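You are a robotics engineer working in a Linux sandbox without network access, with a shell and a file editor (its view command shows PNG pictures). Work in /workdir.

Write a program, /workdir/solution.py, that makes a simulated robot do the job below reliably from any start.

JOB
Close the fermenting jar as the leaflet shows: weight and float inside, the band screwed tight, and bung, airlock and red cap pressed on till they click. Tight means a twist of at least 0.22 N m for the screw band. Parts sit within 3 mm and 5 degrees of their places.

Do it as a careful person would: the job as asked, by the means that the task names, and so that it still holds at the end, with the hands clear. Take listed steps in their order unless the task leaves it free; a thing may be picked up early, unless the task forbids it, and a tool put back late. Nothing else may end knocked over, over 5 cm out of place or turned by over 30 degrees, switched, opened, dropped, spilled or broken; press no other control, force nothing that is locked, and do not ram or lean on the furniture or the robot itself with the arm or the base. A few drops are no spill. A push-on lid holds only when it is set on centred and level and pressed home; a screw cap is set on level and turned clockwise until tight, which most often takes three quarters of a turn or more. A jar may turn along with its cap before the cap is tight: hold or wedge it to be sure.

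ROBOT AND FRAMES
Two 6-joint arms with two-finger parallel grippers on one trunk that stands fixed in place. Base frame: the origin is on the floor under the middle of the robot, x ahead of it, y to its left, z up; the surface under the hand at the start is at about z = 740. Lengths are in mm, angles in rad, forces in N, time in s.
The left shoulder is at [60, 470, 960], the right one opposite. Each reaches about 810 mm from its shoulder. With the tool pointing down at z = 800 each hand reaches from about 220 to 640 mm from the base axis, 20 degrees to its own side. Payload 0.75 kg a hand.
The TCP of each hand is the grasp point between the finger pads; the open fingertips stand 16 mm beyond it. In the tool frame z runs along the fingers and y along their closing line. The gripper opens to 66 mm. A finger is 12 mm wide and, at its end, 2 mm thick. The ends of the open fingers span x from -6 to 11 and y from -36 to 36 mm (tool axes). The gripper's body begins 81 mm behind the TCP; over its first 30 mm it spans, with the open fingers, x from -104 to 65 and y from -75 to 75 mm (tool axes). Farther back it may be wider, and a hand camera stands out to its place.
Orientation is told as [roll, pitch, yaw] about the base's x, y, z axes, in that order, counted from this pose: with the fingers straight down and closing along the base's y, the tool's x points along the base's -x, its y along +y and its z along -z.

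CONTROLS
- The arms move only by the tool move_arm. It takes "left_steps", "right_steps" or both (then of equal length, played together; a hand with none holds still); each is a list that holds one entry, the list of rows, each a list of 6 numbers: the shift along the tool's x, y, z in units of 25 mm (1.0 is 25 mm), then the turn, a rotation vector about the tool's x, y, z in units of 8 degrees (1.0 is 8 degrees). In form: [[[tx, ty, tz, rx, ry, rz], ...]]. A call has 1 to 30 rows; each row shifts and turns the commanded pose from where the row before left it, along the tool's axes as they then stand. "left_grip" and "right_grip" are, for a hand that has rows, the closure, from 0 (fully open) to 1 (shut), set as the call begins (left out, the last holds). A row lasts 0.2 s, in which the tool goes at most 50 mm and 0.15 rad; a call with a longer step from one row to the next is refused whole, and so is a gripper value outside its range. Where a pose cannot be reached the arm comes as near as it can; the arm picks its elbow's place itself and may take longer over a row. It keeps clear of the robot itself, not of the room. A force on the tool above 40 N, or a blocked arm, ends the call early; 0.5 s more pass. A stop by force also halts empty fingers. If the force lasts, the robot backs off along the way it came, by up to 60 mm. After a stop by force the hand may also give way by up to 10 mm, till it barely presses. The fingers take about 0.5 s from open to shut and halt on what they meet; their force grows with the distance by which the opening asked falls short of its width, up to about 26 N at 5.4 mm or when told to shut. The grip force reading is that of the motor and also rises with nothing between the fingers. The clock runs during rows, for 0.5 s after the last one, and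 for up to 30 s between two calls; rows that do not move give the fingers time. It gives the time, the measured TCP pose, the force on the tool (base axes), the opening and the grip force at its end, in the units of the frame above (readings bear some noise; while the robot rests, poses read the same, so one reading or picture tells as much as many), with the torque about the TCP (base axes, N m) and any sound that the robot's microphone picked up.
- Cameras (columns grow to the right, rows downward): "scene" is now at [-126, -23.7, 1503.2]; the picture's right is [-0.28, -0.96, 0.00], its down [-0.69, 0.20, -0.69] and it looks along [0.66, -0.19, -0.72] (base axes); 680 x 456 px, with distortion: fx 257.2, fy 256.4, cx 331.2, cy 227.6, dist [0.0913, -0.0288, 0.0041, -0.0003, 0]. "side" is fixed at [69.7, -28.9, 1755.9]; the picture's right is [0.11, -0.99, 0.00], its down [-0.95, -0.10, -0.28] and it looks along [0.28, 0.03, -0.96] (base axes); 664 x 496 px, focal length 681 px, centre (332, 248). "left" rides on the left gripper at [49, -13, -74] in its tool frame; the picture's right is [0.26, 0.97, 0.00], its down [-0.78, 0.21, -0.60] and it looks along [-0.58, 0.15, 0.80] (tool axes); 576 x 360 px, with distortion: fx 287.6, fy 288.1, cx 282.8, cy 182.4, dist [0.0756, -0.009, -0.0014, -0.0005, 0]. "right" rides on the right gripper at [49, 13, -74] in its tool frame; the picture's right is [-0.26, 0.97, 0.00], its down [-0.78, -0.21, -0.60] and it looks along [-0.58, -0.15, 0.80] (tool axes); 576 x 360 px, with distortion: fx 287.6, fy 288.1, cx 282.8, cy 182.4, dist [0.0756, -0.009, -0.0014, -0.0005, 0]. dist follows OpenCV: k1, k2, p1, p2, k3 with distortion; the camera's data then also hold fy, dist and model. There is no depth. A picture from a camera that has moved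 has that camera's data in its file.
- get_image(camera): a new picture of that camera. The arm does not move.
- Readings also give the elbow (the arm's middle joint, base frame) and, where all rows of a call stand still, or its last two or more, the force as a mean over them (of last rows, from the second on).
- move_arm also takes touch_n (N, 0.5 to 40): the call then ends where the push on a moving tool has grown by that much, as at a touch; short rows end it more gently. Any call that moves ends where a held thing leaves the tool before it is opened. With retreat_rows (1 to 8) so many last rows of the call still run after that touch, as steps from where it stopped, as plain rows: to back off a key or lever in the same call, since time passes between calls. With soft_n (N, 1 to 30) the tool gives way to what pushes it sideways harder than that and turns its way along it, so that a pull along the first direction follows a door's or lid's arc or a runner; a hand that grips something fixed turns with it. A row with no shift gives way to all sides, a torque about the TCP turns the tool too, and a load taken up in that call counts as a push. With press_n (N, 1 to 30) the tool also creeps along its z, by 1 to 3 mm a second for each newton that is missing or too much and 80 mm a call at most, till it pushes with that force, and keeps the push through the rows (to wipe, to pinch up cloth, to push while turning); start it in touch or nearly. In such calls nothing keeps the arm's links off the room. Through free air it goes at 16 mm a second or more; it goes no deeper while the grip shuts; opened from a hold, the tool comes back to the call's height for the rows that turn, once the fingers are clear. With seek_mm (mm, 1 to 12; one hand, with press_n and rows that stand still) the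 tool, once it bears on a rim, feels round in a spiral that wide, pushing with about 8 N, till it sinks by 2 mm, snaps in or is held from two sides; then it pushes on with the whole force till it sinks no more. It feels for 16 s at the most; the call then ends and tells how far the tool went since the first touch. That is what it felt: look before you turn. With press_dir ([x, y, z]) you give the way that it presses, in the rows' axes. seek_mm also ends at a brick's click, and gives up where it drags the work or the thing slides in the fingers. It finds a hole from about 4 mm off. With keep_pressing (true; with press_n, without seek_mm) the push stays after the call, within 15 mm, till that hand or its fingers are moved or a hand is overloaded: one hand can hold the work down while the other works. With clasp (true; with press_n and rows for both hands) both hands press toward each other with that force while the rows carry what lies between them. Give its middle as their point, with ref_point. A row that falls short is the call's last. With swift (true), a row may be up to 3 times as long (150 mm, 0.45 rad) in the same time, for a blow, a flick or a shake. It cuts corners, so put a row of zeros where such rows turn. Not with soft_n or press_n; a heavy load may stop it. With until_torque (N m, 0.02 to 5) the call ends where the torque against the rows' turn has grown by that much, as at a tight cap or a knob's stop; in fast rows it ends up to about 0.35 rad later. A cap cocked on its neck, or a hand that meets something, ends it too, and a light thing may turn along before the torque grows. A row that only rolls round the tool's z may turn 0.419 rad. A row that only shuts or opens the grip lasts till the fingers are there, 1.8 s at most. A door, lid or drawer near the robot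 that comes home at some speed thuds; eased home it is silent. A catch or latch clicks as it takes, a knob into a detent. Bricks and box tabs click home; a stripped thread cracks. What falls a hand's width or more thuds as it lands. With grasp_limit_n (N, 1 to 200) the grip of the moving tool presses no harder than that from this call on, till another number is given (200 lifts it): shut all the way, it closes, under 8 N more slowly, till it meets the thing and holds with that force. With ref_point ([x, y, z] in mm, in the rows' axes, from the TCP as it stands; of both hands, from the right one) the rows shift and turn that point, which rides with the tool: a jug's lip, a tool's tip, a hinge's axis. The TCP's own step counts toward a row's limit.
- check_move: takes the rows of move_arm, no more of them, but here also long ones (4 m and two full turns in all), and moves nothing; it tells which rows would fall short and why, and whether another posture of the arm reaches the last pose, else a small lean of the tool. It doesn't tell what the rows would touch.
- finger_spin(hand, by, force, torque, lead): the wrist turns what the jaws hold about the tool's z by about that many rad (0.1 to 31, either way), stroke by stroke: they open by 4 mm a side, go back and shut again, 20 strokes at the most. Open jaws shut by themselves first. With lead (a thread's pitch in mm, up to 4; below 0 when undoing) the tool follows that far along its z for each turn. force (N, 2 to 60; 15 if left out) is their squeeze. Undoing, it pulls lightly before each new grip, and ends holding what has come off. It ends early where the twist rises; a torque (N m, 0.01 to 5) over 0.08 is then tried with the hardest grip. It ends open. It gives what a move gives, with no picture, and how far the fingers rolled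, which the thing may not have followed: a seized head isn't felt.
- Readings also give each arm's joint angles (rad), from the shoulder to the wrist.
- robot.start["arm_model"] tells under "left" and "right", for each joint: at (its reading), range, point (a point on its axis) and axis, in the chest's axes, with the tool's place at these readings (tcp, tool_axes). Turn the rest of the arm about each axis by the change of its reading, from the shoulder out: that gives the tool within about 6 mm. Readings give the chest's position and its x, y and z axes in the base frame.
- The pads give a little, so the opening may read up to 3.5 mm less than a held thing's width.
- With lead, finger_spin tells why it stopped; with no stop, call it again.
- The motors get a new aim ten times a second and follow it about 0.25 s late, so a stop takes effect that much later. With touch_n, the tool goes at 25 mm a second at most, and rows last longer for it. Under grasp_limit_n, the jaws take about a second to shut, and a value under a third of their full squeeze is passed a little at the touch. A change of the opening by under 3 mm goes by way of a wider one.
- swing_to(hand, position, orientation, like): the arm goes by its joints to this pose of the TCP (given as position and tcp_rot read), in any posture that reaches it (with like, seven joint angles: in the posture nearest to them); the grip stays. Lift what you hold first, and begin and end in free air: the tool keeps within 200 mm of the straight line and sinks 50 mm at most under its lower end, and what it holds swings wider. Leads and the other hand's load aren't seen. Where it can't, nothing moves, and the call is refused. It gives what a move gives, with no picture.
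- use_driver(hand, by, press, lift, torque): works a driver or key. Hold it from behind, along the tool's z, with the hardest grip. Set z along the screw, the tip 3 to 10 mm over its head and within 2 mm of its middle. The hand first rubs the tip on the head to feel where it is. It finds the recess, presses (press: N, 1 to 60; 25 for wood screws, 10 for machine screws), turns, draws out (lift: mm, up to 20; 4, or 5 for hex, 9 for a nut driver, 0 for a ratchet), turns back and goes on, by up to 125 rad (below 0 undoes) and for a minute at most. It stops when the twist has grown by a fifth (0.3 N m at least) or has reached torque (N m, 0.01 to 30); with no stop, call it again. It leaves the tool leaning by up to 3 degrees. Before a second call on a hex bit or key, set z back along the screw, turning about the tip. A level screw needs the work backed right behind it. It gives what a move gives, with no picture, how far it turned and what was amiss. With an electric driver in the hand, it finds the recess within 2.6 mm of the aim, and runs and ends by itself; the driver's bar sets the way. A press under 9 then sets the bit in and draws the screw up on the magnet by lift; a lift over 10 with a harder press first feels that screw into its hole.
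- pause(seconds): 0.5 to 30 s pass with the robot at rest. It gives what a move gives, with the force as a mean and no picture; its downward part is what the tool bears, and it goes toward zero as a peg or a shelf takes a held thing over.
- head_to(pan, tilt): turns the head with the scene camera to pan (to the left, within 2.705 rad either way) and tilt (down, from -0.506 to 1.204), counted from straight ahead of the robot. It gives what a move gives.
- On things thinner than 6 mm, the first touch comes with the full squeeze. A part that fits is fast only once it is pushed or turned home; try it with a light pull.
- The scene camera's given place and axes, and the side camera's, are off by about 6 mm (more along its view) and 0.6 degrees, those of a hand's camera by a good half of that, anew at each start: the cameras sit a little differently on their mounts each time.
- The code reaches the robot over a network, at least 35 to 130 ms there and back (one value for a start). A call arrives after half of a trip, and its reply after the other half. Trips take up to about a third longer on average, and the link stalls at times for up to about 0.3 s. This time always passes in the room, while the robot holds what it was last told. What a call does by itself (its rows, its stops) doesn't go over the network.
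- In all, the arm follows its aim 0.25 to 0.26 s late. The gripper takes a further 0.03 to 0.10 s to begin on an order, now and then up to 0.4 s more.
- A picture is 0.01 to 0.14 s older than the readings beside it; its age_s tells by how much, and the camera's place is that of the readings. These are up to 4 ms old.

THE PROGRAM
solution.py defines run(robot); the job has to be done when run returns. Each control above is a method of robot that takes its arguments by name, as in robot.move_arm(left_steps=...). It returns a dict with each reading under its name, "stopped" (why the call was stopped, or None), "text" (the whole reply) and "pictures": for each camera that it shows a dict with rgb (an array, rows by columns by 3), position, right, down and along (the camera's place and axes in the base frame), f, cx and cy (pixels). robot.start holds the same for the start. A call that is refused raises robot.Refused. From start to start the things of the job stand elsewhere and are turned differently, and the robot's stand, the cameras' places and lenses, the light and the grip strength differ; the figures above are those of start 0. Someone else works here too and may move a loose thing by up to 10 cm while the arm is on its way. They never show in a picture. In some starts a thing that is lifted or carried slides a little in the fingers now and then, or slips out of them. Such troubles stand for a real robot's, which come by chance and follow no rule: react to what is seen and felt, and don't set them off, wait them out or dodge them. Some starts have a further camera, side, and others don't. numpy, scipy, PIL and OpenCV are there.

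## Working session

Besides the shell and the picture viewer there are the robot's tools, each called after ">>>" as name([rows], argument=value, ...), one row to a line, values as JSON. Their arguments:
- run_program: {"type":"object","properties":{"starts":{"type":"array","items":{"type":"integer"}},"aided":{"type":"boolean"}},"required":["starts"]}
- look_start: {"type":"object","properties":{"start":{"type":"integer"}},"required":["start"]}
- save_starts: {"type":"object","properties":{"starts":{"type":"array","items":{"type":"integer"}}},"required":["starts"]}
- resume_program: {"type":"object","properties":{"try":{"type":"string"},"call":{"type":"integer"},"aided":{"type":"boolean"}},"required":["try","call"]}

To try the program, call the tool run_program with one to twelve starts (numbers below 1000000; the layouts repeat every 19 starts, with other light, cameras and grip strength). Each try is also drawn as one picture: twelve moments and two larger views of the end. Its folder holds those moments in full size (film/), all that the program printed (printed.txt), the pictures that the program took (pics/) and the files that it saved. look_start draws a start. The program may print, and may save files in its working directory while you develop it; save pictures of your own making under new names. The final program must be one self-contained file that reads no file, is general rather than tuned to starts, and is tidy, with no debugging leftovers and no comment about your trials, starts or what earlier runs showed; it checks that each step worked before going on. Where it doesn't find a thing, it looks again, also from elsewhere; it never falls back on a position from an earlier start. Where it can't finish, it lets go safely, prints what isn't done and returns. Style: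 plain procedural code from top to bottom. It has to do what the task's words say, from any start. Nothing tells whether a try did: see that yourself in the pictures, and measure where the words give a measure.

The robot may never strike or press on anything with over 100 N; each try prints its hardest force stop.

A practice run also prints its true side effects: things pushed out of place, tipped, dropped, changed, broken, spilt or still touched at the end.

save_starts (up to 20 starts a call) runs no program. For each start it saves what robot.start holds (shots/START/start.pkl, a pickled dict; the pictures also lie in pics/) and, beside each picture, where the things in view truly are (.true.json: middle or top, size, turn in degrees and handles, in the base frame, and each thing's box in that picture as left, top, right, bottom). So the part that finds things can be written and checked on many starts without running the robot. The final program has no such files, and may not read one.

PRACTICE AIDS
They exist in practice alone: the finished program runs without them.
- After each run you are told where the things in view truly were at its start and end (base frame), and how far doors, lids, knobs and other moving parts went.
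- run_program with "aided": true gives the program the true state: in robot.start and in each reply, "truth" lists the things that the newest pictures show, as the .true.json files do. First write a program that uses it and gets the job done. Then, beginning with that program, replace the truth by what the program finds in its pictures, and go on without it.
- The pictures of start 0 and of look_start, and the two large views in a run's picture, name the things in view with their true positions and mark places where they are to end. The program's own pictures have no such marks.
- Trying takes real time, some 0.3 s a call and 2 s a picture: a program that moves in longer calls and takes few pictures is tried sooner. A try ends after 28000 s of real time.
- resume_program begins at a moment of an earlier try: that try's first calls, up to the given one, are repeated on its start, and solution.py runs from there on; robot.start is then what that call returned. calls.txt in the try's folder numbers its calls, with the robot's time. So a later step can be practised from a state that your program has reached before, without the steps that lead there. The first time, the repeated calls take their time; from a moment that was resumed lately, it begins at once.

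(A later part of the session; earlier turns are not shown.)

```bash
cd /workdir; cat runs/008_start0/log.txt | tr -s ' ' | sed 's/dq .*F \[/F [/'
```

```text
 truth jar [335.0, 107.0, 807.0] -3.0 0 [740.0, 875.0]
 truth weight [290.0, -25.0, 771.0] -90.0 0 [758.0, 784.0]
descended tip [ 0.3 -0.1 -0.7] lag [4.6 2.1 5.5] F [1.9, 1.4, 4.1] w 30.0 0.2
descended tip [-0.8 -0.5 0.1] lag [2.4 1.5 4.3] F [-0.5, -1.9, 3.6] w 30.0 0.0
grip tip [ 0.5 -0.1 14.3] lag [3.5 2. 4.5] F [1.3, 1.2, 3.7] w 13.4 26.4
 truth weight [290.0, -24.0, 772.0] -90.0 0 [758.0, 785.0]
 truth weight [289.0, -30.0, 799.0] -90.0 2 [786.0, 813.0]
lift tip [288.6 -30. 800.2] lag [ -1.3 -4.4 -11.5] F [-0.1, 0.8, -7.1] w 13.4 26.4
 truth jar [335.0, 107.0, 807.0] -3.0 0 [740.0, 875.0]
descended tip [ 1.5 1.1 -0. ] lag [3. 0.2 1.5] F [2.2, 4.4, 3.0] w 13.4 26.1
 truth weight [336.0, 109.0, 904.0] -88.0 0 [891.0, 917.0]
descended tip [-0.1 0.2 -2.4] lag [ 2.6 -0.1 -0.9] F [3.2, 7.8, 1.9] w 13.4 26.4
 truth weight [335.0, 107.0, 895.0] -88.0 0 [881.0, 908.0]
descended tip [ 0.2 0.2 -1. ] lag [3.1 0.6 0.3] F [2.7, 6.3, 4.1] w 13.4 25.7
 truth weight [335.0, 107.0, 891.0] -88.0 0 [878.0, 904.0]
 low tip [335.3 105.9 888. ] lag [ 2.8 -0. 0.3] F [3.2, 4.6, 2.0] w 13.4 26.2
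 low tip [335.7 106.5 886.9] lag [3.1 0.6 2.2] F [1.1, 4.5, 3.5] w 13.4 26.6
 low tip [335.7 106.2 884.6] lag [3.1 0.3 2.9] F [0.2, -1.7, 2.2] w 13.4 25.8
 low tip [335.8 106.6 883. ] lag [3.2 0.7 4.3] F [1.6, 2.4, 3.0] w 13.4 25.6
 low tip [335.9 106.9 880.3] lag [3.2 1. 4.6] F [0.5, 1.3, 3.6] w 13.4 26.6
 low tip [335.6 106.8 877.3] lag [2.9 0.9 4.6] F [1.5, 2.1, 4.0] w 13.4 26.3
 low tip [335.4 106.2 872.1] lag [2.7 0.4 2.4] F [-2.3, -5.8, 1.1] w 13.4 26.3
 low tip [335.8 107. 871.2] lag [3. 1.1 4.5] F [1.1, 1.7, 3.5] w 13.4 26.3
 low tip [336.1 107.3 867.6] lag [3.3 1.5 3.9] F [0.0, 0.6, 2.9] w 13.4 25.6
 low tip [336.1 106.9 862.9] lag [3.2 1.1 2.2] F [2.2, 3.4, 3.7] w 13.4 25.9
 low tip [336.1 107.3 861.1] lag [3.2 1.5 3.4] F [0.8, 2.3, 3.5] w 13.4 26.1
 low tip [335.7 107.1 857. ] lag [2.8 1.4 2.3] F [-1.0, -4.1, 2.5] w 13.4 26.2
 low tip [336.1 107.5 856.1] lag [3.2 1.8 4.4] F [-0.7, -2.1, 3.0] w 13.4 25.8
 low tip [336.7 108.2 855.2] lag [3.7 2.4 6.5] F [2.0, 3.0, 5.5] w 13.4 25.7
 low tip [337.4 109.2 854.6] lag [4.3 3.3 8.9] F [1.3, 2.4, 7.4] w 13.4 25.9
 low tip [338. 109.9 854.2] lag [ 4.8 4. 11.5] F [-1.0, -4.5, 7.4] w 13.4 25.8
contact
 truth jar [335.0, 107.0, 807.0] -3.0 0 [740.0, 875.0]
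 truth weight [337.0, 111.0, 854.0] -89.0 1 [841.0, 868.0]
open tip [339.2 112.3 856.8] lag [1.4 2.5 5.6] F [3.0, 6.1, 1.8] w 19.6 0.1
 truth jar [335.0, 107.0, 807.0] -3.0 0 [740.0, 875.0]
 truth weight [337.0, 111.0, 852.0] -88.0 0 [839.0, 865.0]
 truth lid [370.0, -25.0, 767.0] -90.0 0 [758.0, 776.0]
descended tip [-0.9 -0.1 -1.1] lag [4.4 1.9 3.9] F [0.1, -0.4, 4.0] w 39.6 0.1
descended tip [1.4 2.5 0.7] lag [4.6 8. 9.2] F [3.1, 6.3, 8.9] w 39.6 0.1
grip tip [ 1.5 2.3 11. ] lag [4.7 7.8 9.5] F [0.1, 1.4, 7.5] w 22.6 26.2
 truth lid [372.0, -21.0, 767.0] -89.0 0 [758.0, 776.0]
 truth lid [369.0, -28.0, 791.0] -90.0 1 [781.0, 800.0]
lift tip [368.6 -28.7 792.4] lag [ -1.2 -3. -15.2] F [-0.2, 0.5, -6.7] w 22.4 25.5
 truth jar [335.0, 107.0, 807.0] -3.0 0 [740.0, 875.0]
descended tip [ 0.3 -0.7 -4.5] lag [ 4.6 -0.6 -1.7] F [3.1, 7.9, 2.9] w 22.4 25.9
 truth lid [335.0, 107.0, 895.0] -82.0 1 [885.0, 904.0]
descended tip [-0. 0.1 -0.5] lag [ 4.5 -0.2 0.3] F [2.3, 6.2, 3.2] w 22.4 25.7
 truth lid [335.0, 107.0, 892.0] -82.0 1 [882.0, 901.0]
descended tip [-0.4 -0.7 -2.7] lag [ 4.4 -0.4 1.2] F [1.0, 4.5, 3.5] w 22.4 26.1
 truth lid [334.0, 107.0, 884.0] -82.0 1 [875.0, 894.0]
 low tip [334.9 106.5 884.8] lag [4.3 0.3 3.7] F [1.9, 2.3, 3.9] w 22.4 26.4
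 low tip [334.8 106.3 881.5] lag [4.2 0.1 3.4] F [-0.7, -0.5, 3.4] w 22.4 26.2
 low tip [336. 106.7 878.9] lag [5.3 0.5 3.8] F [2.5, 4.4, 4.4] w 22.4 25.9
 low tip [336.3 107.5 878.9] lag [5.6 1.3 6.7] F [2.3, 3.9, 6.8] w 22.4 25.5
 low tip [336.9 108.7 879. ] lag [6. 2.4 9.7] F [0.6, 0.0, 7.7] w 22.4 25.6
 low tip [336.8 108.6 879.1] lag [ 5.9 2.3 12.7] F [0.9, 2.2, 10.3] w 22.4 26.3
contact
 truth jar [335.0, 108.0, 808.0] -3.0 1 [740.0, 876.0]
 truth lid [336.0, 109.0, 878.0] -83.0 1 [869.0, 888.0]
open tip [337.2 109.4 879.5] lag [0.7 1. 3.5] F [0.6, 0.5, 0.2] w 34.4 0.1
 truth jar [335.0, 107.0, 807.0] -3.0 0 [740.0, 875.0]
 truth lid [335.0, 107.0, 878.0] -83.0 0 [869.0, 887.0]
 truth band [365.0, -110.0, 767.0] -90.0 0 [758.0, 776.0]
descended tip [-0.3 -0.3 -1. ] lag [4.9 1. 3.8] F [0.6, 0.7, 4.6] w 66.0 0.1
descended tip [-0.8 -1.2 -0.1] lag [ 3.5 -1. 2.7] F [-1.0, -4.2, 5.0] w 66.0 0.1
grip tip [-1.6 -1. 4.6] lag [ 2.7 -0.8 1.4] F [-5.1, -4.7, 2.8] w 0.0 20.6
 truth band [329.0, -29.0, 767.0] -88.0 0 [758.0, 776.0]
 truth band [329.0, -29.0, 767.0] -88.0 0 [758.0, 776.0]
lift tip [ 363.6 -113.6 792.9] lag [ -1.3 -3.1 -10.9] F [-0.5, 1.1, -8.0] w 0.0 20.3
 truth jar [335.0, 107.0, 807.0] -3.0 0 [740.0, 875.0]
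descended tip [ 0.7 0.2 -0.6] lag [ 4.5 -0.7 0.9] F [2.3, 5.2, 4.0] w 0.0 20.2
 truth band [329.0, -29.0, 767.0] -88.0 0 [758.0, 776.0]
descended tip [ -5.3 -97.5 0.1] lag [ -5.4 -194. 4.5] F [-2.0, -4.6, 1.2] w 0.0 20.2
 truth band [329.0, -29.0, 767.0] -88.0 0 [758.0, 776.0]
contact
descended tip [ -6.9 -135.4 5.2] lag [ -15.3 -383.5 14.9] F [0.4, -1.9, 2.4] w 0.0 20.5
 truth band [329.0, -29.0, 767.0] -88.0 0 [758.0, 776.0]
 low tip [335.5 146. 878.2] lag [ -15.3 -383.5 3.9] F [2.7, 5.7, -2.5] w 0.0 20.7
 low tip [335.3 145.8 873.3] lag [ -15.5 -383.6 2. ] F [1.3, 5.0, -1.6] w 0.0 20.3
 low tip [335.3 145.8 869.6] lag [ -15.6 -383.6 1.4] F [7.3, 17.4, -0.9] w 0.0 20.0
 low tip [335.4 146.7 868.3] lag [ -15.6 -382.8 3. ] F [7.5, 19.4, 0.8] w 0.0 19.9
 low tip [335.5 146.9 868. ] lag [ -15.6 -382.6 5.7] F [8.8, 20.1, 2.4] w 0.0 20.8
 low tip [335.6 147.7 867. ] lag [ -15.5 -381.9 7.7] F [7.7, 18.7, 3.3] w 0.0 19.6
 low tip [335.6 147.8 867.1] lag [ -15.5 -381.8 10.8] F [0.5, 3.5, 1.7] w 0.0 20.7
 low tip [335.8 148.8 865.9] lag [ -15.4 -380.8 12.6] F [7.7, 19.5, 4.6] w 0.0 20.4
contact
 truth jar [335.0, 107.0, 807.0] -3.0 0 [740.0, 875.0]
 truth band [329.0, -29.0, 767.0] -88.0 0 [758.0, 776.0]
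open tip [ 318.6 -228.5 877.5] lag [ -15.8 -379.8 12.1] F [-1.0, 0.7, 1.7] w 66.0 0.0
 truth jar [373.0, 22.0, 793.0] -29.0 72 [727.0, 858.0]
 truth band [321.0, -96.0, 767.0] -94.0 0 [758.0, 776.0]
```

```bash
cd /workdir && ls . dev runs && for f in base kin rec ctl e6; do echo "#### $f"; cat dev/$f.py; done
```

```text
.:
dev
mont.py
pics
runs
rv.py
shots
solution.py
start0
tools_list.py
v

dev:
base.py
ctl.py
e1.py
e2.py
e3.py
e4.py
e5.py
e6.py
errfit.py
fing.py
kin.py
mont.py
pnp.py
rec.py
vis.py

runs:
002_start0
003_start0
003_start19
003_start38
003_start57
004_start0
004_start38
005_start0
006_start0
007_start0
008_start0
#### base
import numpy as np, cv2, pickle, time
from scipy.spatial.transform import Rotation as Rot
np.set_printoptions(precision=2,suppress=True,linewidth=200)
DOWN=np.diag([-1.,1.,-1.])
S={}
def rpy(r,p,y): return Rot.from_euler('xyz',[r,p,y]).as_matrix()@DOWN
def pose(h,r=None):
    r=r or S['last']
    return np.array(r[h+'_position'],float), rpy(*r[h+'_tcp_rot'])
def init(robot):
    S['robot']=robot; S['last']=robot.start
    S['cmd']={h:pose(h) for h in('left','right')}
    S['truth']={}
    note(robot.start)
def note(r):
    if 'left_position' in r: S['last']=r
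    for t in r.get('truth',[]) or []:
        S['truth'][t['name']]=t
    return r
def rows_to(p0,R0,p1,R1,mm=30,rad=0.12,n=None):
    rv=Rot.from_matrix(R0.T@R1).as_rotvec()
    n=n or max(1,int(np.ceil(max(np.linalg.norm(p1-p0)/mm,np.linalg.norm(rv)/rad))))
    rows=[];R=R0
    for i in range(n):
        rows.append([*(R.T@(p1-p0)/n/25),*(np.degrees(rv/n)/8)])
        R=R@Rot.from_rotvec(rv/n).as_matrix()
    return [[float(x) for x in r] for r in rows]
def go(h,p=None,R=None,grip=None,mm=30,rad=0.12,still=0,**kw):
    p0,R0=S['cmd'][h]
    p=p0 if p is None else np.array(p,float); R=R0 if R is None else R
    rows=rows_to(p0,R0,p,R,mm,rad)+[[0.]*6]*still
    while rows:
        a={h+'_steps':[rows[:30]]}; rows=rows[30:]
        if grip is not None: a[h+'_grip']=grip
        r=note(S['robot'].move_arm(**a,**kw))
        if r['stopped']: log('STOPPED',r['stopped']); break
    S['cmd'][h]=(p,R)
    return r
def show(h,tag=''):
    r=S['last'];p,R=pose(h);pc,Rc=S['cmd'][h]
    log(tag,'t',r['clock'],h,'p',p,'err',p-pc,'rot err deg',np.degrees(Rot.from_matrix(R@Rc.T).as_rotvec()),'F',r[h+'_wrist_force'],'T',r[h+'_wrist_torque'],'w',r[h+'_grip_width'],r[h+'_finger_force'],'q',r[h+'_joint angles'])
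def log(*a):
    with open('log.txt','a') as f: print(*a,file=f)
#### kin
SIDE={'left':-1.,'right':1.}
L1,L2,L3,KINK=305.9,300.,199.8,0.196
def rot(ax,a):
    c,s=np.cos(a),np.sin(a)
    return np.array({'x':[[1,0,0],[0,c,-s],[0,s,c]],'y':[[c,0,s],[0,1,0],[-s,0,c]],'z':[[c,-s,0],[s,c,0],[0,0,1]]}[ax])
FL=np.array([[0,0,1.],[0,1,0],[-1,0,0]])
def shoulder(h): return np.array([60.,-470*SIDE[h],960.])
def fk(h,q,full=False):
    s=SIDE[h];p=shoulder(h);P=[p,p]
    R=rot('z',s*q[0]);A=[s*R[:,2],R[:,1]]
    R=R@rot('y',q[1]);p=p+R@[L1*np.sin(KINK),0,L1*np.cos(KINK)];P+=[p,p]
    R=R@rot('y',q[2]-np.pi/2);A+=[R[:,1],s*R[:,0]]
    p=p+R[:,0]*L2;P+=[p,p]
    R=R@rot('x',s*q[3]);A.append(R[:,1])
    R=R@rot('y',q[4]);A.append(s*R[:,0])
    R=R@rot('x',s*q[5]);p=p+R[:,0]*L3
    if full:
        A=np.array(A);P=np.array(P)
        return p,R@FL,np.vstack([np.cross(A,p-P).T,A.T]),A,P
    return p,R@FL
def ik(h,p,R):
    s=SIDE[h];w=p-R[:,2]*L3-shoulder(h)
    a=np.arctan2(w[1],w[0]);r=np.hypot(w[0],w[1]);d=np.linalg.norm(w)
    b=np.arccos(np.clip((d*d-L1*L1-L2*L2)/(2*L1*L2),-1,1))
    q1=np.arctan2(r,w[2])-np.arctan2(L2*np.sin(b),L1+L2*np.cos(b))-KINK;q2=b+KINK
    M=(rot('z',a)@rot('y',q1+q2-np.pi/2)).T@R@FL.T
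    return np.array([s*a,q1,q2,s*np.arctan2(M[1,0],-M[2,0]),np.arccos(np.clip(M[0,0],-1,1)),s*np.arctan2(M[0,1],M[0,2])])
def lean(az,tilt,roll=0.):
    return rot('z',az)@rot('y',-tilt)@DOWN@rot('z',roll)
def azim(h,p):
    d=np.array(p)[:2]-shoulder(h)[:2];return np.arctan2(d[1],d[0])
#### rec
REC=[]
def snap(cam,tag=''):
    r=S['robot'].get_image(camera=cam);note(r)
    REC.append(dict(cam=cam,tag=tag,pic=r['pictures'][cam],last={k:v for k,v in S['last'].items() if k not in('pictures','text')},cmd=dict(S['cmd']),truth=dict(S['truth'])))
    return r['pictures'][cam]
def dump(): pickle.dump(REC,open('rec.pkl','wb'))
def park(h): go(h,[330,-430*SIDE[h],1050],lean(0.15*SIDE[h],0))
#### ctl
DQ={'left':np.radians([.75,.03,.13,-1.75,-.73,-1.8]),'right':np.radians([-1.03,.17,-.17,2.42,.55,-2.1])}
TOOL={'left':np.array([-2.,0,-1.3]),'right':np.array([-1.5,0,-1.5])}
TIP=np.array([4.6,0,16.])
def joints(h): return np.delete(S['last'][h+'_joint angles'],2)
def corr(h,q):
    p0,R0=fk(h,q);p1,R1=fk(h,q+DQ[h]);return R0.T@(p1+R1@(TOOL[h]+TIP)-p0),R0.T@R1
def tip(h):
    p,R=pose(h);d,M=corr(h,joints(h));return p+R@d,R@M
def toread(h,p,R):
    p=np.array(p,float);d,M=corr(h,ik(h,p-R@TIP,R));R=R@M.T;return p-R@d,R
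def goto(h,p,R=None,**kw):
    R=S['R',h] if R is None else R;S['R',h]=R
    return go(h,*toread(h,p,R),**kw)
def descend(h,p,step=8,tol=0.7,n=25):
    p=np.array(p,float)
    for i in range(n):
        e=p-tip(h)[0]
        if e[2]>-tol: break
        e[2]=max(e[2],-step);go(h,S['cmd'][h][0]+e*[.7,.7,1],mm=4)
        if pose(h)[0][2]-S['cmd'][h][0][2]>13: log('contact');break
    rep(h,'descended',p)
def rep(h,t,p=None):
    r=S['last'];q=ik(h,*pose(h));T=fk(h,q,True)[2].T@np.r_[np.array(r[h+'_wrist_force'])/1000,r[h+'_wrist_torque']]
    ex=[l for l in r['text'].split('\n') if not l.startswith(('left','right','chest','head','clock'))]
    log(t,'tip',(tip(h)[0]-(0 if p is None else np.array(p))).round(1),'lag',(pose(h)[0]-S['cmd'][h][0]).round(1),'dq',((q-ik(h,*S['cmd'][h]))*1000).round(0),'tau',T.round(1),'F',r[h+'_wrist_force'],'w',r[h+'_grip_width'],r[h+'_finger_force'],*ex)
def tr(*names):
    for n in names:
        t=[v for k,v in S['truth'].items() if k.endswith(n)][0];log('   truth',n,t['centre'],t['yaw'],t['tilt'],t['foot_top_z'])
    return np.array([*t['centre'][:2],t['foot_top_z'][0]])
#### e6
def lower(h,z,step=3,n=25,lim=11):
    for i in range(n):
        e=z-tip(h)[0][2]
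        if e>-0.5: break
        go(h,S['cmd'][h][0]+[0,0,max(e,-step)],mm=2);rep(h,'  low')
        if pose(h)[0][2]-S['cmd'][h][0][2]>lim: log('contact');break
def pick(h,n,zt,w,tilt,top):
    p=tr(n);R=lean(azim(h,p),tilt)
    goto(h,[*p[:2],max(tip(h)[0][2],900)],R,grip=1-w/66);goto(h,p+[0,0,top+20]);descend(h,p+[0,0,top+5]);snap(h,n+' pre');descend(h,p+[0,0,zt],step=5);snap(h,n+' at')
    go(h,grip=1.,still=4);rep(h,'grip',p);snap(h,n+' grip');tr(n)
    goto(h,p+[0,0,zt+40],mm=10);snap(h,n+' lift');tr(n);rep(h,'lift')
def place(h,o,n,ref,zt,entry,seat,tilt,w,lim=11):
    j=tr(ref);j[2]=0;p=tip(h)[0];z=entry+zt+30
    goto(h,[*p[:2],z]);goto(h,j+[0,0,z],lean(azim(h,j),tilt));aim=j.copy()
    for g in (15,8,3):
        descend(h,aim+[0,0,entry+zt+g]);snap(o,n+' obs');snap(h,n+' own');b=tr(n);aim[:2]=(tip(h)[0]+j-b)[:2]
    lower(h,seat+zt,lim=lim);snap(o,n+' in');tr('jar',n)
    go(h,pose(h)[0]-[0,0,3]);go(h,grip=1-w/66,still=3);rep(h,'open');go(h,S['cmd'][h][0]+[0,0,70],mm=8);snap(o,n+' done');snap(h,n+' done');tr('jar',n)
def run(robot):
    init(robot)
    park('left');park('right');j=tr('jar');a=azim('left',j)
    goto('left',j+[-150*np.cos(a),-150*np.sin(a),150],lean(a,0.3))
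    h='right';t=0.42
    pick(h,'weight',14,30,t,26);place(h,'left','weight','jar',14,875,835,t,20)
    pick(h,'lid',10,40,t,18);place(h,'left','lid','jar',10,875,866,t,34)
    pick(h,'band',6,66,t,18);place(h,'left','band','jar',6,878,858,t,66)
    dump()
```

```bash
cd /workdir && for f in vis pnp fing errfit; do echo "#### $f"; cat dev/$f.py; done; cat rv.py mont.py
```

```text
#### vis
from scipy.optimize import least_squares
UP=np.array([0,0,1.])
def unit(v): return v/np.maximum(np.linalg.norm(v,axis=-1,keepdims=True),1e-9)
def turn(v): return Rot.from_rotvec(v).as_matrix()
def mkview(pic):
    R=np.array([pic['right'],pic['down'],pic['along']]).T
    u,_,v=np.linalg.svd(R)
    return dict(c=np.array(pic['position'],float),R=u@v,f=np.array([pic['f'],pic.get('fy',pic['f'])]),mid=np.array([pic['cx'],pic['cy']]),dist=np.array(pic.get('dist',np.zeros(5))),rgb=pic['rgb'],img=cv2.GaussianBlur(pic['rgb'].astype(np.float32),(0,0),0.7))
def pixel(v,C):
    k1,k2,p1,p2,k3=v['dist']
    z=np.maximum(C[...,2],1e-3);x=np.clip(C[...,0]/z,-1.7,1.7);y=np.clip(C[...,1]/z,-1.2,1.2);r=x*x+y*y
    g=1+r*(k1+r*(k2+r*k3))
    return np.stack([x*g+2*p1*x*y+p2*(r+2*x*x),y*g+p1*(r+2*y*y)+2*p2*x*y],-1)*v['f']+v['mid']
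def project(v,X): return pixel(v,(X-v['c'])@v['R'])
def ray(v,uv):
    K=np.array([[v['f'][0],0,v['mid'][0]],[0,v['f'][1],v['mid'][1]],[0,0,1]])
    uv=np.asarray(uv,float)
    n=cv2.undistortPointsIter(uv.reshape(-1,1,2),K,v['dist'],None,None,(3,30,1e-8)).reshape(uv.shape)
    return unit(np.concatenate([n,np.ones_like(n[...,:1])],-1)@v['R'].T)
def onplane(v,uv,z):
    d=ray(v,uv);return v['c']+d*((z-v['c'][2])/d[...,2:])
def sample(img,uv):
    s=uv.shape[:-1];m=uv.reshape(s[0],-1,2).astype(np.float32)
    return cv2.remap(img,m[...,0],m[...,1],cv2.INTER_LINEAR,borderMode=cv2.BORDER_REPLICATE).reshape(s+img.shape[2:])
SHAPE={
'weight':[(0,0),(23.3,0),(23.3,10),(7,10),(7,26),(0,26)],
'lid':[(8.3,0),(24.5,0),(24.5,4),(28.5,4),(28.5,7),(12.5,7),(12.5,18),(8.3,18)],
'band':[(29.5,0),(31.8,0),(31.8,18),(23,18),(23,16),(29.5,16)],
'float':[(0,0),(12,0),(12,41),(0,41)],
'cap':[(0,0),(19,0),(19,12),(0,12)],
'bung':[(4.5,0),(8,0),(8,12),(12,12),(12,24),(4.5,24)],
}
def inside(prof,r,z):
    ins=np.zeros(r.shape,bool)
    for (r0,z0),(r1,z1) in zip(prof,prof[1:]+prof[:1]):
        if z0!=z1: ins^=((z0>z)!=(z1>z))&(r<r0+(z-z0)*(r1-r0)/(z1-z0))
    return ins
def hidden(prof,base,axis,X,c):
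    t=np.arange(1.5,120,1.0)
    P=X[:,None]+unit(c-X)[:,None]*t[:,None]-base
    z=P@axis;r=np.sqrt(np.maximum((P*P).sum(-1)-z*z,0))
    return inside(prof,r+0.1,z).any(1)
def outline(prof,base,axis,c,step=2.0):
    H=(c-base)@axis;u=c-base-H*axis;D=np.linalg.norm(u);u=u/D;w=np.cross(axis,u)
    X=[];T=[];I=[]
    for i,((r0,z0),(r1,z1)) in enumerate(zip(prof,prof[1:]+prof[:1])):
        if r0>0:
            a=np.linspace(0,2*np.pi,int(np.clip(2*np.pi*round(r0)/step,12,90)),endpoint=False)[:,None]
            X.append(base+z0*axis+r0*(np.cos(a)*u+np.sin(a)*w));T.append(np.cos(a)*w-np.sin(a)*u);I+=[i]*len(a)
        if z1-z0>3 and r0>0:
            k=(r0+(r1-r0)/(z1-z0)*(H-z0))/D
            if abs(k)<0.95:
                t=np.linspace(0,1,int((z1-z0)/step)+2)[1:-1,None]
                for s in(1,-1):
                    e=k*u+s*np.sqrt(1-k*k)*w;d=(r1-r0)*e+(z1-z0)*axis
                    X.append(base+z0*axis+r0*e+t*d);T.append(unit(d)+0*t);I+=list(i+t[:,0])
    X=np.vstack(X);T=np.vstack(T);ok=~hidden(prof,base,axis,X,c)
    return X[ok],T[ok],np.array(I)[ok]
def normals(v,X,T):
    uv=project(v,X);t=unit(project(v,X+0.1*T)-uv)
    return uv,np.stack([t[:,1],-t[:,0]],-1)
def inview(v,uv,m=4):
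    h,w=v['img'].shape[:2];ok=(uv[...,0]>m)&(uv[...,0]<w-1-m)&(uv[...,1]>m)&(uv[...,1]<h-1-m)
    if 'mask' in v: ok&=sample(v['mask'],uv)<0.5
    return ok
def edges(v,uv,n,reach):
    s=np.arange(-reach-1,reach+1.01,0.5);t=np.stack([-n[:,1],n[:,0]],-1)
    P=sum(sample(v['img'],(uv+k*t)[:,None]+s[:,None]*n[:,None]) for k in(-1.5,0,1.5))/3
    g=np.linalg.norm(P[:,2:]-P[:,:-2],axis=-1);s=s[1:-1]
    pk=(g[:,1:-1]>=g[:,:-2])&(g[:,1:-1]>g[:,2:])
    sc=pk*np.sqrt(g[:,1:-1])*np.exp(-(s[1:-1]/reach)**2);k=sc.argmax(1)+1;i=np.arange(len(k))
    a,b,c=g[i,k-1],g[i,k],g[i,k+1]
    off=s[k]+0.25*np.clip((a-c)/np.minimum(a-2*b+c,-1e-6),-1,1)
    return uv+off[:,None]*n,np.where(sc.max(1)>0,np.clip((b-2.5)/12,0,1),0)
def overlay(v,X,k=3,box=None,col=(0,255,0),im=None):
    if im is None: im=cv2.resize(v['rgb'][...,::-1],None,fx=k,fy=k,interpolation=cv2.INTER_CUBIC)
    uv=project(v,X)
    for p in uv: cv2.circle(im,tuple(np.round((p+0.5)*k-0.5).astype(int).tolist()),0 if k<3 else 1,col,-1)
    if box:
        m=((uv.min(0)+uv.max(0))/2*k).astype(int);return cv2.getRectSubPix(im,(box,box),(float(m[0]),float(m[1])))
    return im
#### pnp
for f in('base','kin','vis'): exec(open(f'dev/{f}.py').read())
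from mont import mont
import sys
POS={'weight':(290,-25,758),'lid':(370,-25,758),'float':(285,-85,758),'band':(365,-110,758),'cap':(290,-198,758)}
def boardedges():
    C=np.array([[250,15,758],[410,15,758],[410,-235,758],[250,-235,758.]]);X=[];T=[]
    for a,b in zip(C,np.roll(C,1,0)):
        t=np.linspace(0.03,0.97,50)[:,None];X.append(a+t*(b-a));T.append(unit(b-a)+0*t)
    return np.vstack(X),np.vstack(T)
def model(v):
    X,T=boardedges();X=[X];T=[T];L=[('board',i//50) for i in range(200)]
    for n,p in POS.items():
        x,t,i=outline(SHAPE[n],np.array(p,float),UP,v['c'],3);X.append(x);T.append(t);L+=[(n,k) for k in i]
    X=np.vstack(X);T=np.vstack(T);ok=np.ones(len(X),bool)
    for n,p in POS.items(): ok&=~hidden(SHAPE[n],np.array(p,float),UP,X,v['c'])
    ok&=~hidden([(0,0),(37,0),(37,135),(0,135)],v['jar'],UP,X,v['c'])
    return X[ok],T[ok],[l for l,o in zip(L,ok) if o]
def solve(r,mask):
    v=mkview(r['pic']);v['mask']=mask;v['jar']=np.array([*r['truth']['fermenting jar']['centre'][:2],740])
    v['c0'],v['R0']=v['c'],v['R']
    X,T,L=model(v)
    im=cv2.GaussianBlur(v['img'],(0,0),2.5);gx=cv2.Sobel(im,-1,1,0)/8;gy=cv2.Sobel(im,-1,0,1)/8
    G=np.dstack([(gx*gx-gy*gy).sum(-1),2*(gx*gy).sum(-1)])/((gx*gx+gy*gy).sum(-1)+25)[...,None]*(1-mask[...,None])
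    G[:3]=0;G[-3:]=0;G[:,:3]=0;G[:,-3:]=0
    uv,n=normals(v,X,T);e=np.stack([n[:,0]**2-n[:,1]**2,2*n[:,0]*n[:,1]],-1)
    a=np.arange(-.14,.141,.01);W=np.array([(x,y,z) for x in a for y in a for z in(-.06,-.03,0,.03,.06)])
    Rs=turn(W);C=((X-v['c'])@v['R'])@Rs
    sc=(sample(G,pixel(v,C))*e).sum((1,2));v['R']=v['R']@Rs[sc.argmax()]
    for reach in(7,5,4,3,2,2):
        X,T,L=model(v);uv,n=normals(v,X,T);m,w=edges(v,uv,n,reach);w=w*inview(v,uv)
        f=lambda p:((pixel(v,(X-v['c']-p[:3])@v['R']@turn(p[3:]))-m)*n).sum(1)*w
        s=least_squares(f,np.zeros(6),loss='cauchy',f_scale=reach/5,x_scale=[1,1,1,.003,.003,.003])
        v['c']=v['c']+s.x[:3];v['R']=v['R']@turn(s.x[3:])
    v['res']=np.median(abs(s.fun[w>.5]));v['n']=(w>.5).sum();v['X']=X;v['obs']=(X,m,n,w,L)
    return v
def fmask(R,h):
    M=np.percentile([r['pic']['rgb'].max(-1) for r in R if r['cam']==h],80,axis=0)
    return cv2.dilate((M<100).astype(np.float32),np.ones((11,11)))
if __name__=='__main__':
    out={}
    for st in(0,19,38,57):
        R=pickle.load(open(f'runs/003_start{st}/rec.pkl','rb'))
        for h in SIDE:
            mask=fmask(R,h);V=[]
            for r in R:
                if r['cam']==h and r['tag']=='cal':
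                    v=solve(r,mask);v['last']=r['last'];v['cmd']=r['cmd'];del v['img'],v['mask'];V.append(v)
            print(st,h,np.array([v['res'] for v in V]))
            out[st,h]=V
    pickle.dump(out,open('v/pnp.pkl','wb'))
    mont([overlay(v,v['X'],2) for v in out[38,'right'][:4]],2,'v/a.png',0.8)
#### fing
for f in('base','kin','vis'): exec(open(f'dev/{f}.py').read())
from mont import mont
CAL={(0,'left'):([-3.0,-2.0,3],[.16,.46]),(0,'right'):([-.65,-.5,3.2],[0,-.5]),(38,'left'):([1.7,-.6,-6.2],[-.07,.18]),(38,'right'):([-2.8,-1,3.5],[-.3,-.25])}
V=[]
for st in(0,38):
    for r in pickle.load(open(f'runs/004_start{st}/rec.pkl','rb')):
        h=r['cam'];w=r['last'][h+'_grip_width']
        if r['tag']=='finger' and w>2:
            v=mkview(r['pic']);p,R=pose(h,r['last']);v['c']=R.T@(v['c']-p);v['R']=R.T@v['R'];v['w']=w;v['k']=list(CAL).index((st,h));v['h']=h;V.append(v)
def lines(g,v):
    X=[];T=[]
    for s in(1,-1):
        o=np.array([0,v['w']/2,0]);m=np.array([1,s,1]);near=s*SIDE[v['h']]>0
        L=[((g[0],g[1],16),(g[2],g[3],-24),0.05,0.9 if v['w']>40 else 0.5)]
        if not near or v['w']>30: L+=[((g[4],g[5],16),(g[6],g[7],-24),0.05,1.2),((g[0],g[5],16),(g[4],g[5],16),0.2,0.8)]
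        for a,b,t0,t1 in L:
            a=(o+a)*m;b=(o+b)*m;t=np.linspace(t0,t1,20)[:,None];X.append(a+t*(b-a));T.append(unit(b-a)+0*t)
    return np.vstack(X),np.vstack(T)
def cam(x,v):
    m=x[8+6*v['k']:14+6*v['k']];return dict(v,c=v['c']+m[:3],R=turn(np.radians(m[3:]))@v['R'])
x=np.r_[6,.5,20,8,-3,0,-10,0,np.ravel([[*a,*b,0] for a,b in CAL.values()])];x0=x.copy()
for v in V: v['img']=np.repeat(np.minimum(v['img'].max(-1,keepdims=True),190),3,-1)
for reach in(25,15,10,6,4,3,2):
    O=[]
    for v in V:
        uv,n=normals(cam(x,v),*lines(x,v));m,w=edges(v,uv,n,reach);O.append((m,n,w*inview(v,uv)))
    def f(x): return np.concatenate([((project(cam(x,v),lines(x,v)[0])-m)*n).sum(1)*w for v,(m,n,w) in zip(V,O)]+[((x-x0)[8:].reshape(-1,6)*[1,0,0,0,3,0]).ravel()]*4)
    s=least_squares(f,x,loss='cauchy',f_scale=reach/4);x=s.x
print(x[:8],np.median(abs(s.fun)));print(x[8:].reshape(-1,6));print(x0[8:].reshape(-1,6))
mont([overlay(cam(x,v),lines(x,v)[0],3)[150:850,300:1500] for v in (V[0],V[2],V[4],V[-1])],2,'v/a.png',0.6)
#### errfit
for f in('base','kin','vis'): exec(open(f'dev/{f}.py').read())
D=pickle.load(open('v/pnp.pkl','rb'))
def grav(h,q):
    p,R,J,A,P=fk(h,q,True)
    M=[((P[1]+P[2])/2,0.8,2),((P[2]+P[4])/2,0.75,3),(P[4]+R[:,2]*80,0.75,6)]
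    t=np.zeros(6)
    for c,m,n in M: t[:n]+=(np.cross(c-P[:n],[0,0,-9.81*m])*A[:n]).sum(1)/1000
    return t
def run(use,verbose=False):
  print('=====',use)
  for (st,h),V in D.items():
    Q=[ik(h,*pose(h,v['last'])) for v in V];G=[grav(h,q) for q in Q];E=[ik(h,*v['cmd'][h])-q for v,q in zip(V,Q)]
    mp=np.mean([pose(h,v['last'])[1].T@(v['c0']-pose(h,v['last'])[0]) for v in V],0)
    mR=Rot.from_matrix([pose(h,v['last'])[1].T@v['R0'] for v in V]).mean().as_matrix()
    size=dict(dq=5,mp=3,mr=3,bp=3,br=2,sag=3,lash=6,gain=6,len=2)
    def unpack(x):
        P={k:np.zeros(n) for k,n in size.items()};i=0
        for k in use: P[k]=x[i:i+size[k]];i+=size[k]
        return P
    def f(x):
        P=unpack(x);out=[]
        for v,q,g,e in zip(V,Q,G,E):
            qq=q+np.radians(np.r_[P['dq'],0]+P['lash']*np.tanh(e/0.002)+P['gain']*(q-np.mean(Q,0)));qq[[1,2,4]]+=np.radians(P['sag'])*g[[1,2,4]]
            p,R,J,A,PP=fk(h,qq,True);p=p+P['len'][0]*unit(PP[2]-PP[1])+P['len'][1]*unit(PP[4]-PP[2]);B=turn(np.radians([*P['br'],0]));p=B@(p-shoulder(h))+shoulder(h)+P['bp'];R=B@R
            c=p+R@(mp+P['mp']);Rc=R@turn(np.radians(P['mr']))@mR
            pt=np.array([330,-110,765.]);d=Rc@v['R'].T@(pt-v['c'])+c-pt
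            out.append(np.r_[d,np.degrees(Rot.from_matrix(Rc@v['R'].T).as_rotvec())*3])
        return np.r_[np.ravel(out),x*0.02]
    s=least_squares(f,np.zeros(sum(size[k] for k in use)))
    r=s.fun[:6*len(V)].reshape(-1,6)/[1,1,1,3,3,3]
    print(st,h,'rms',np.sqrt((r**2).mean(0)),*[f'{k}{unpack(s.x)[k]}' for k in use])
    if verbose: print(np.c_[r,Q]);break
if __name__=='__main__':
    run(['mp','mr']);run(['mp','mr','dq']);run(['mp','mr','dq','bp']);run(['mp','mr','dq','sag'])
import sys,pickle,re
from mont import mont
R=[r for r in pickle.load(open(f'runs/{sys.argv[1]}/rec.pkl','rb')) if re.search(sys.argv[2],r['tag']+' '+r['cam'])]
if len(sys.argv)>5: R=eval('R['+sys.argv[5]+']')
mont([r['pic']['rgb'][::-1,::-1,::-1].copy() if r['cam'] in('left','right') else r['pic']['rgb'][...,::-1].copy() for r in R],int(sys.argv[3]),'v/a.png',float(sys.argv[4]),[r['tag']+' '+r['cam'] for r in R]);print(len(R))
import sys,cv2,numpy as np
def mont(files,cols,out,scale=1.0,labels=None):
    ims=[cv2.imread(f) if isinstance(f,str) else f for f in files]
    ims=[cv2.resize(i,None,fx=scale,fy=scale,interpolation=cv2.INTER_CUBIC if scale>1 else cv2.INTER_AREA) for i in ims]
    h=max(i.shape[0] for i in ims); w=max(i.shape[1] for i in ims)
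    rows=(len(ims)+cols-1)//cols
    M=np.zeros((rows*h,cols*w,3),np.uint8)
    for k,i in enumerate(ims):
        r,c=divmod(k,cols); M[r*h:r*h+i.shape[0],c*w:c*w+i.shape[1]]=i
        lab=labels[k] if labels else (files[k].replace('/pics','').replace('.png','')[-34:] if isinstance(files[k],str) else str(k))
        cv2.putText(M,lab,(c*w+4,r*h+14),0,0.45,(0,0,0),3);cv2.putText(M,lab,(c*w+4,r*h+14),0,0.45,(0,255,255),1)
    cv2.imwrite(out,M)
if __name__=='__main__':
    mont(sys.argv[4:],int(sys.argv[2]),sys.argv[1],float(sys.argv[3]))
```

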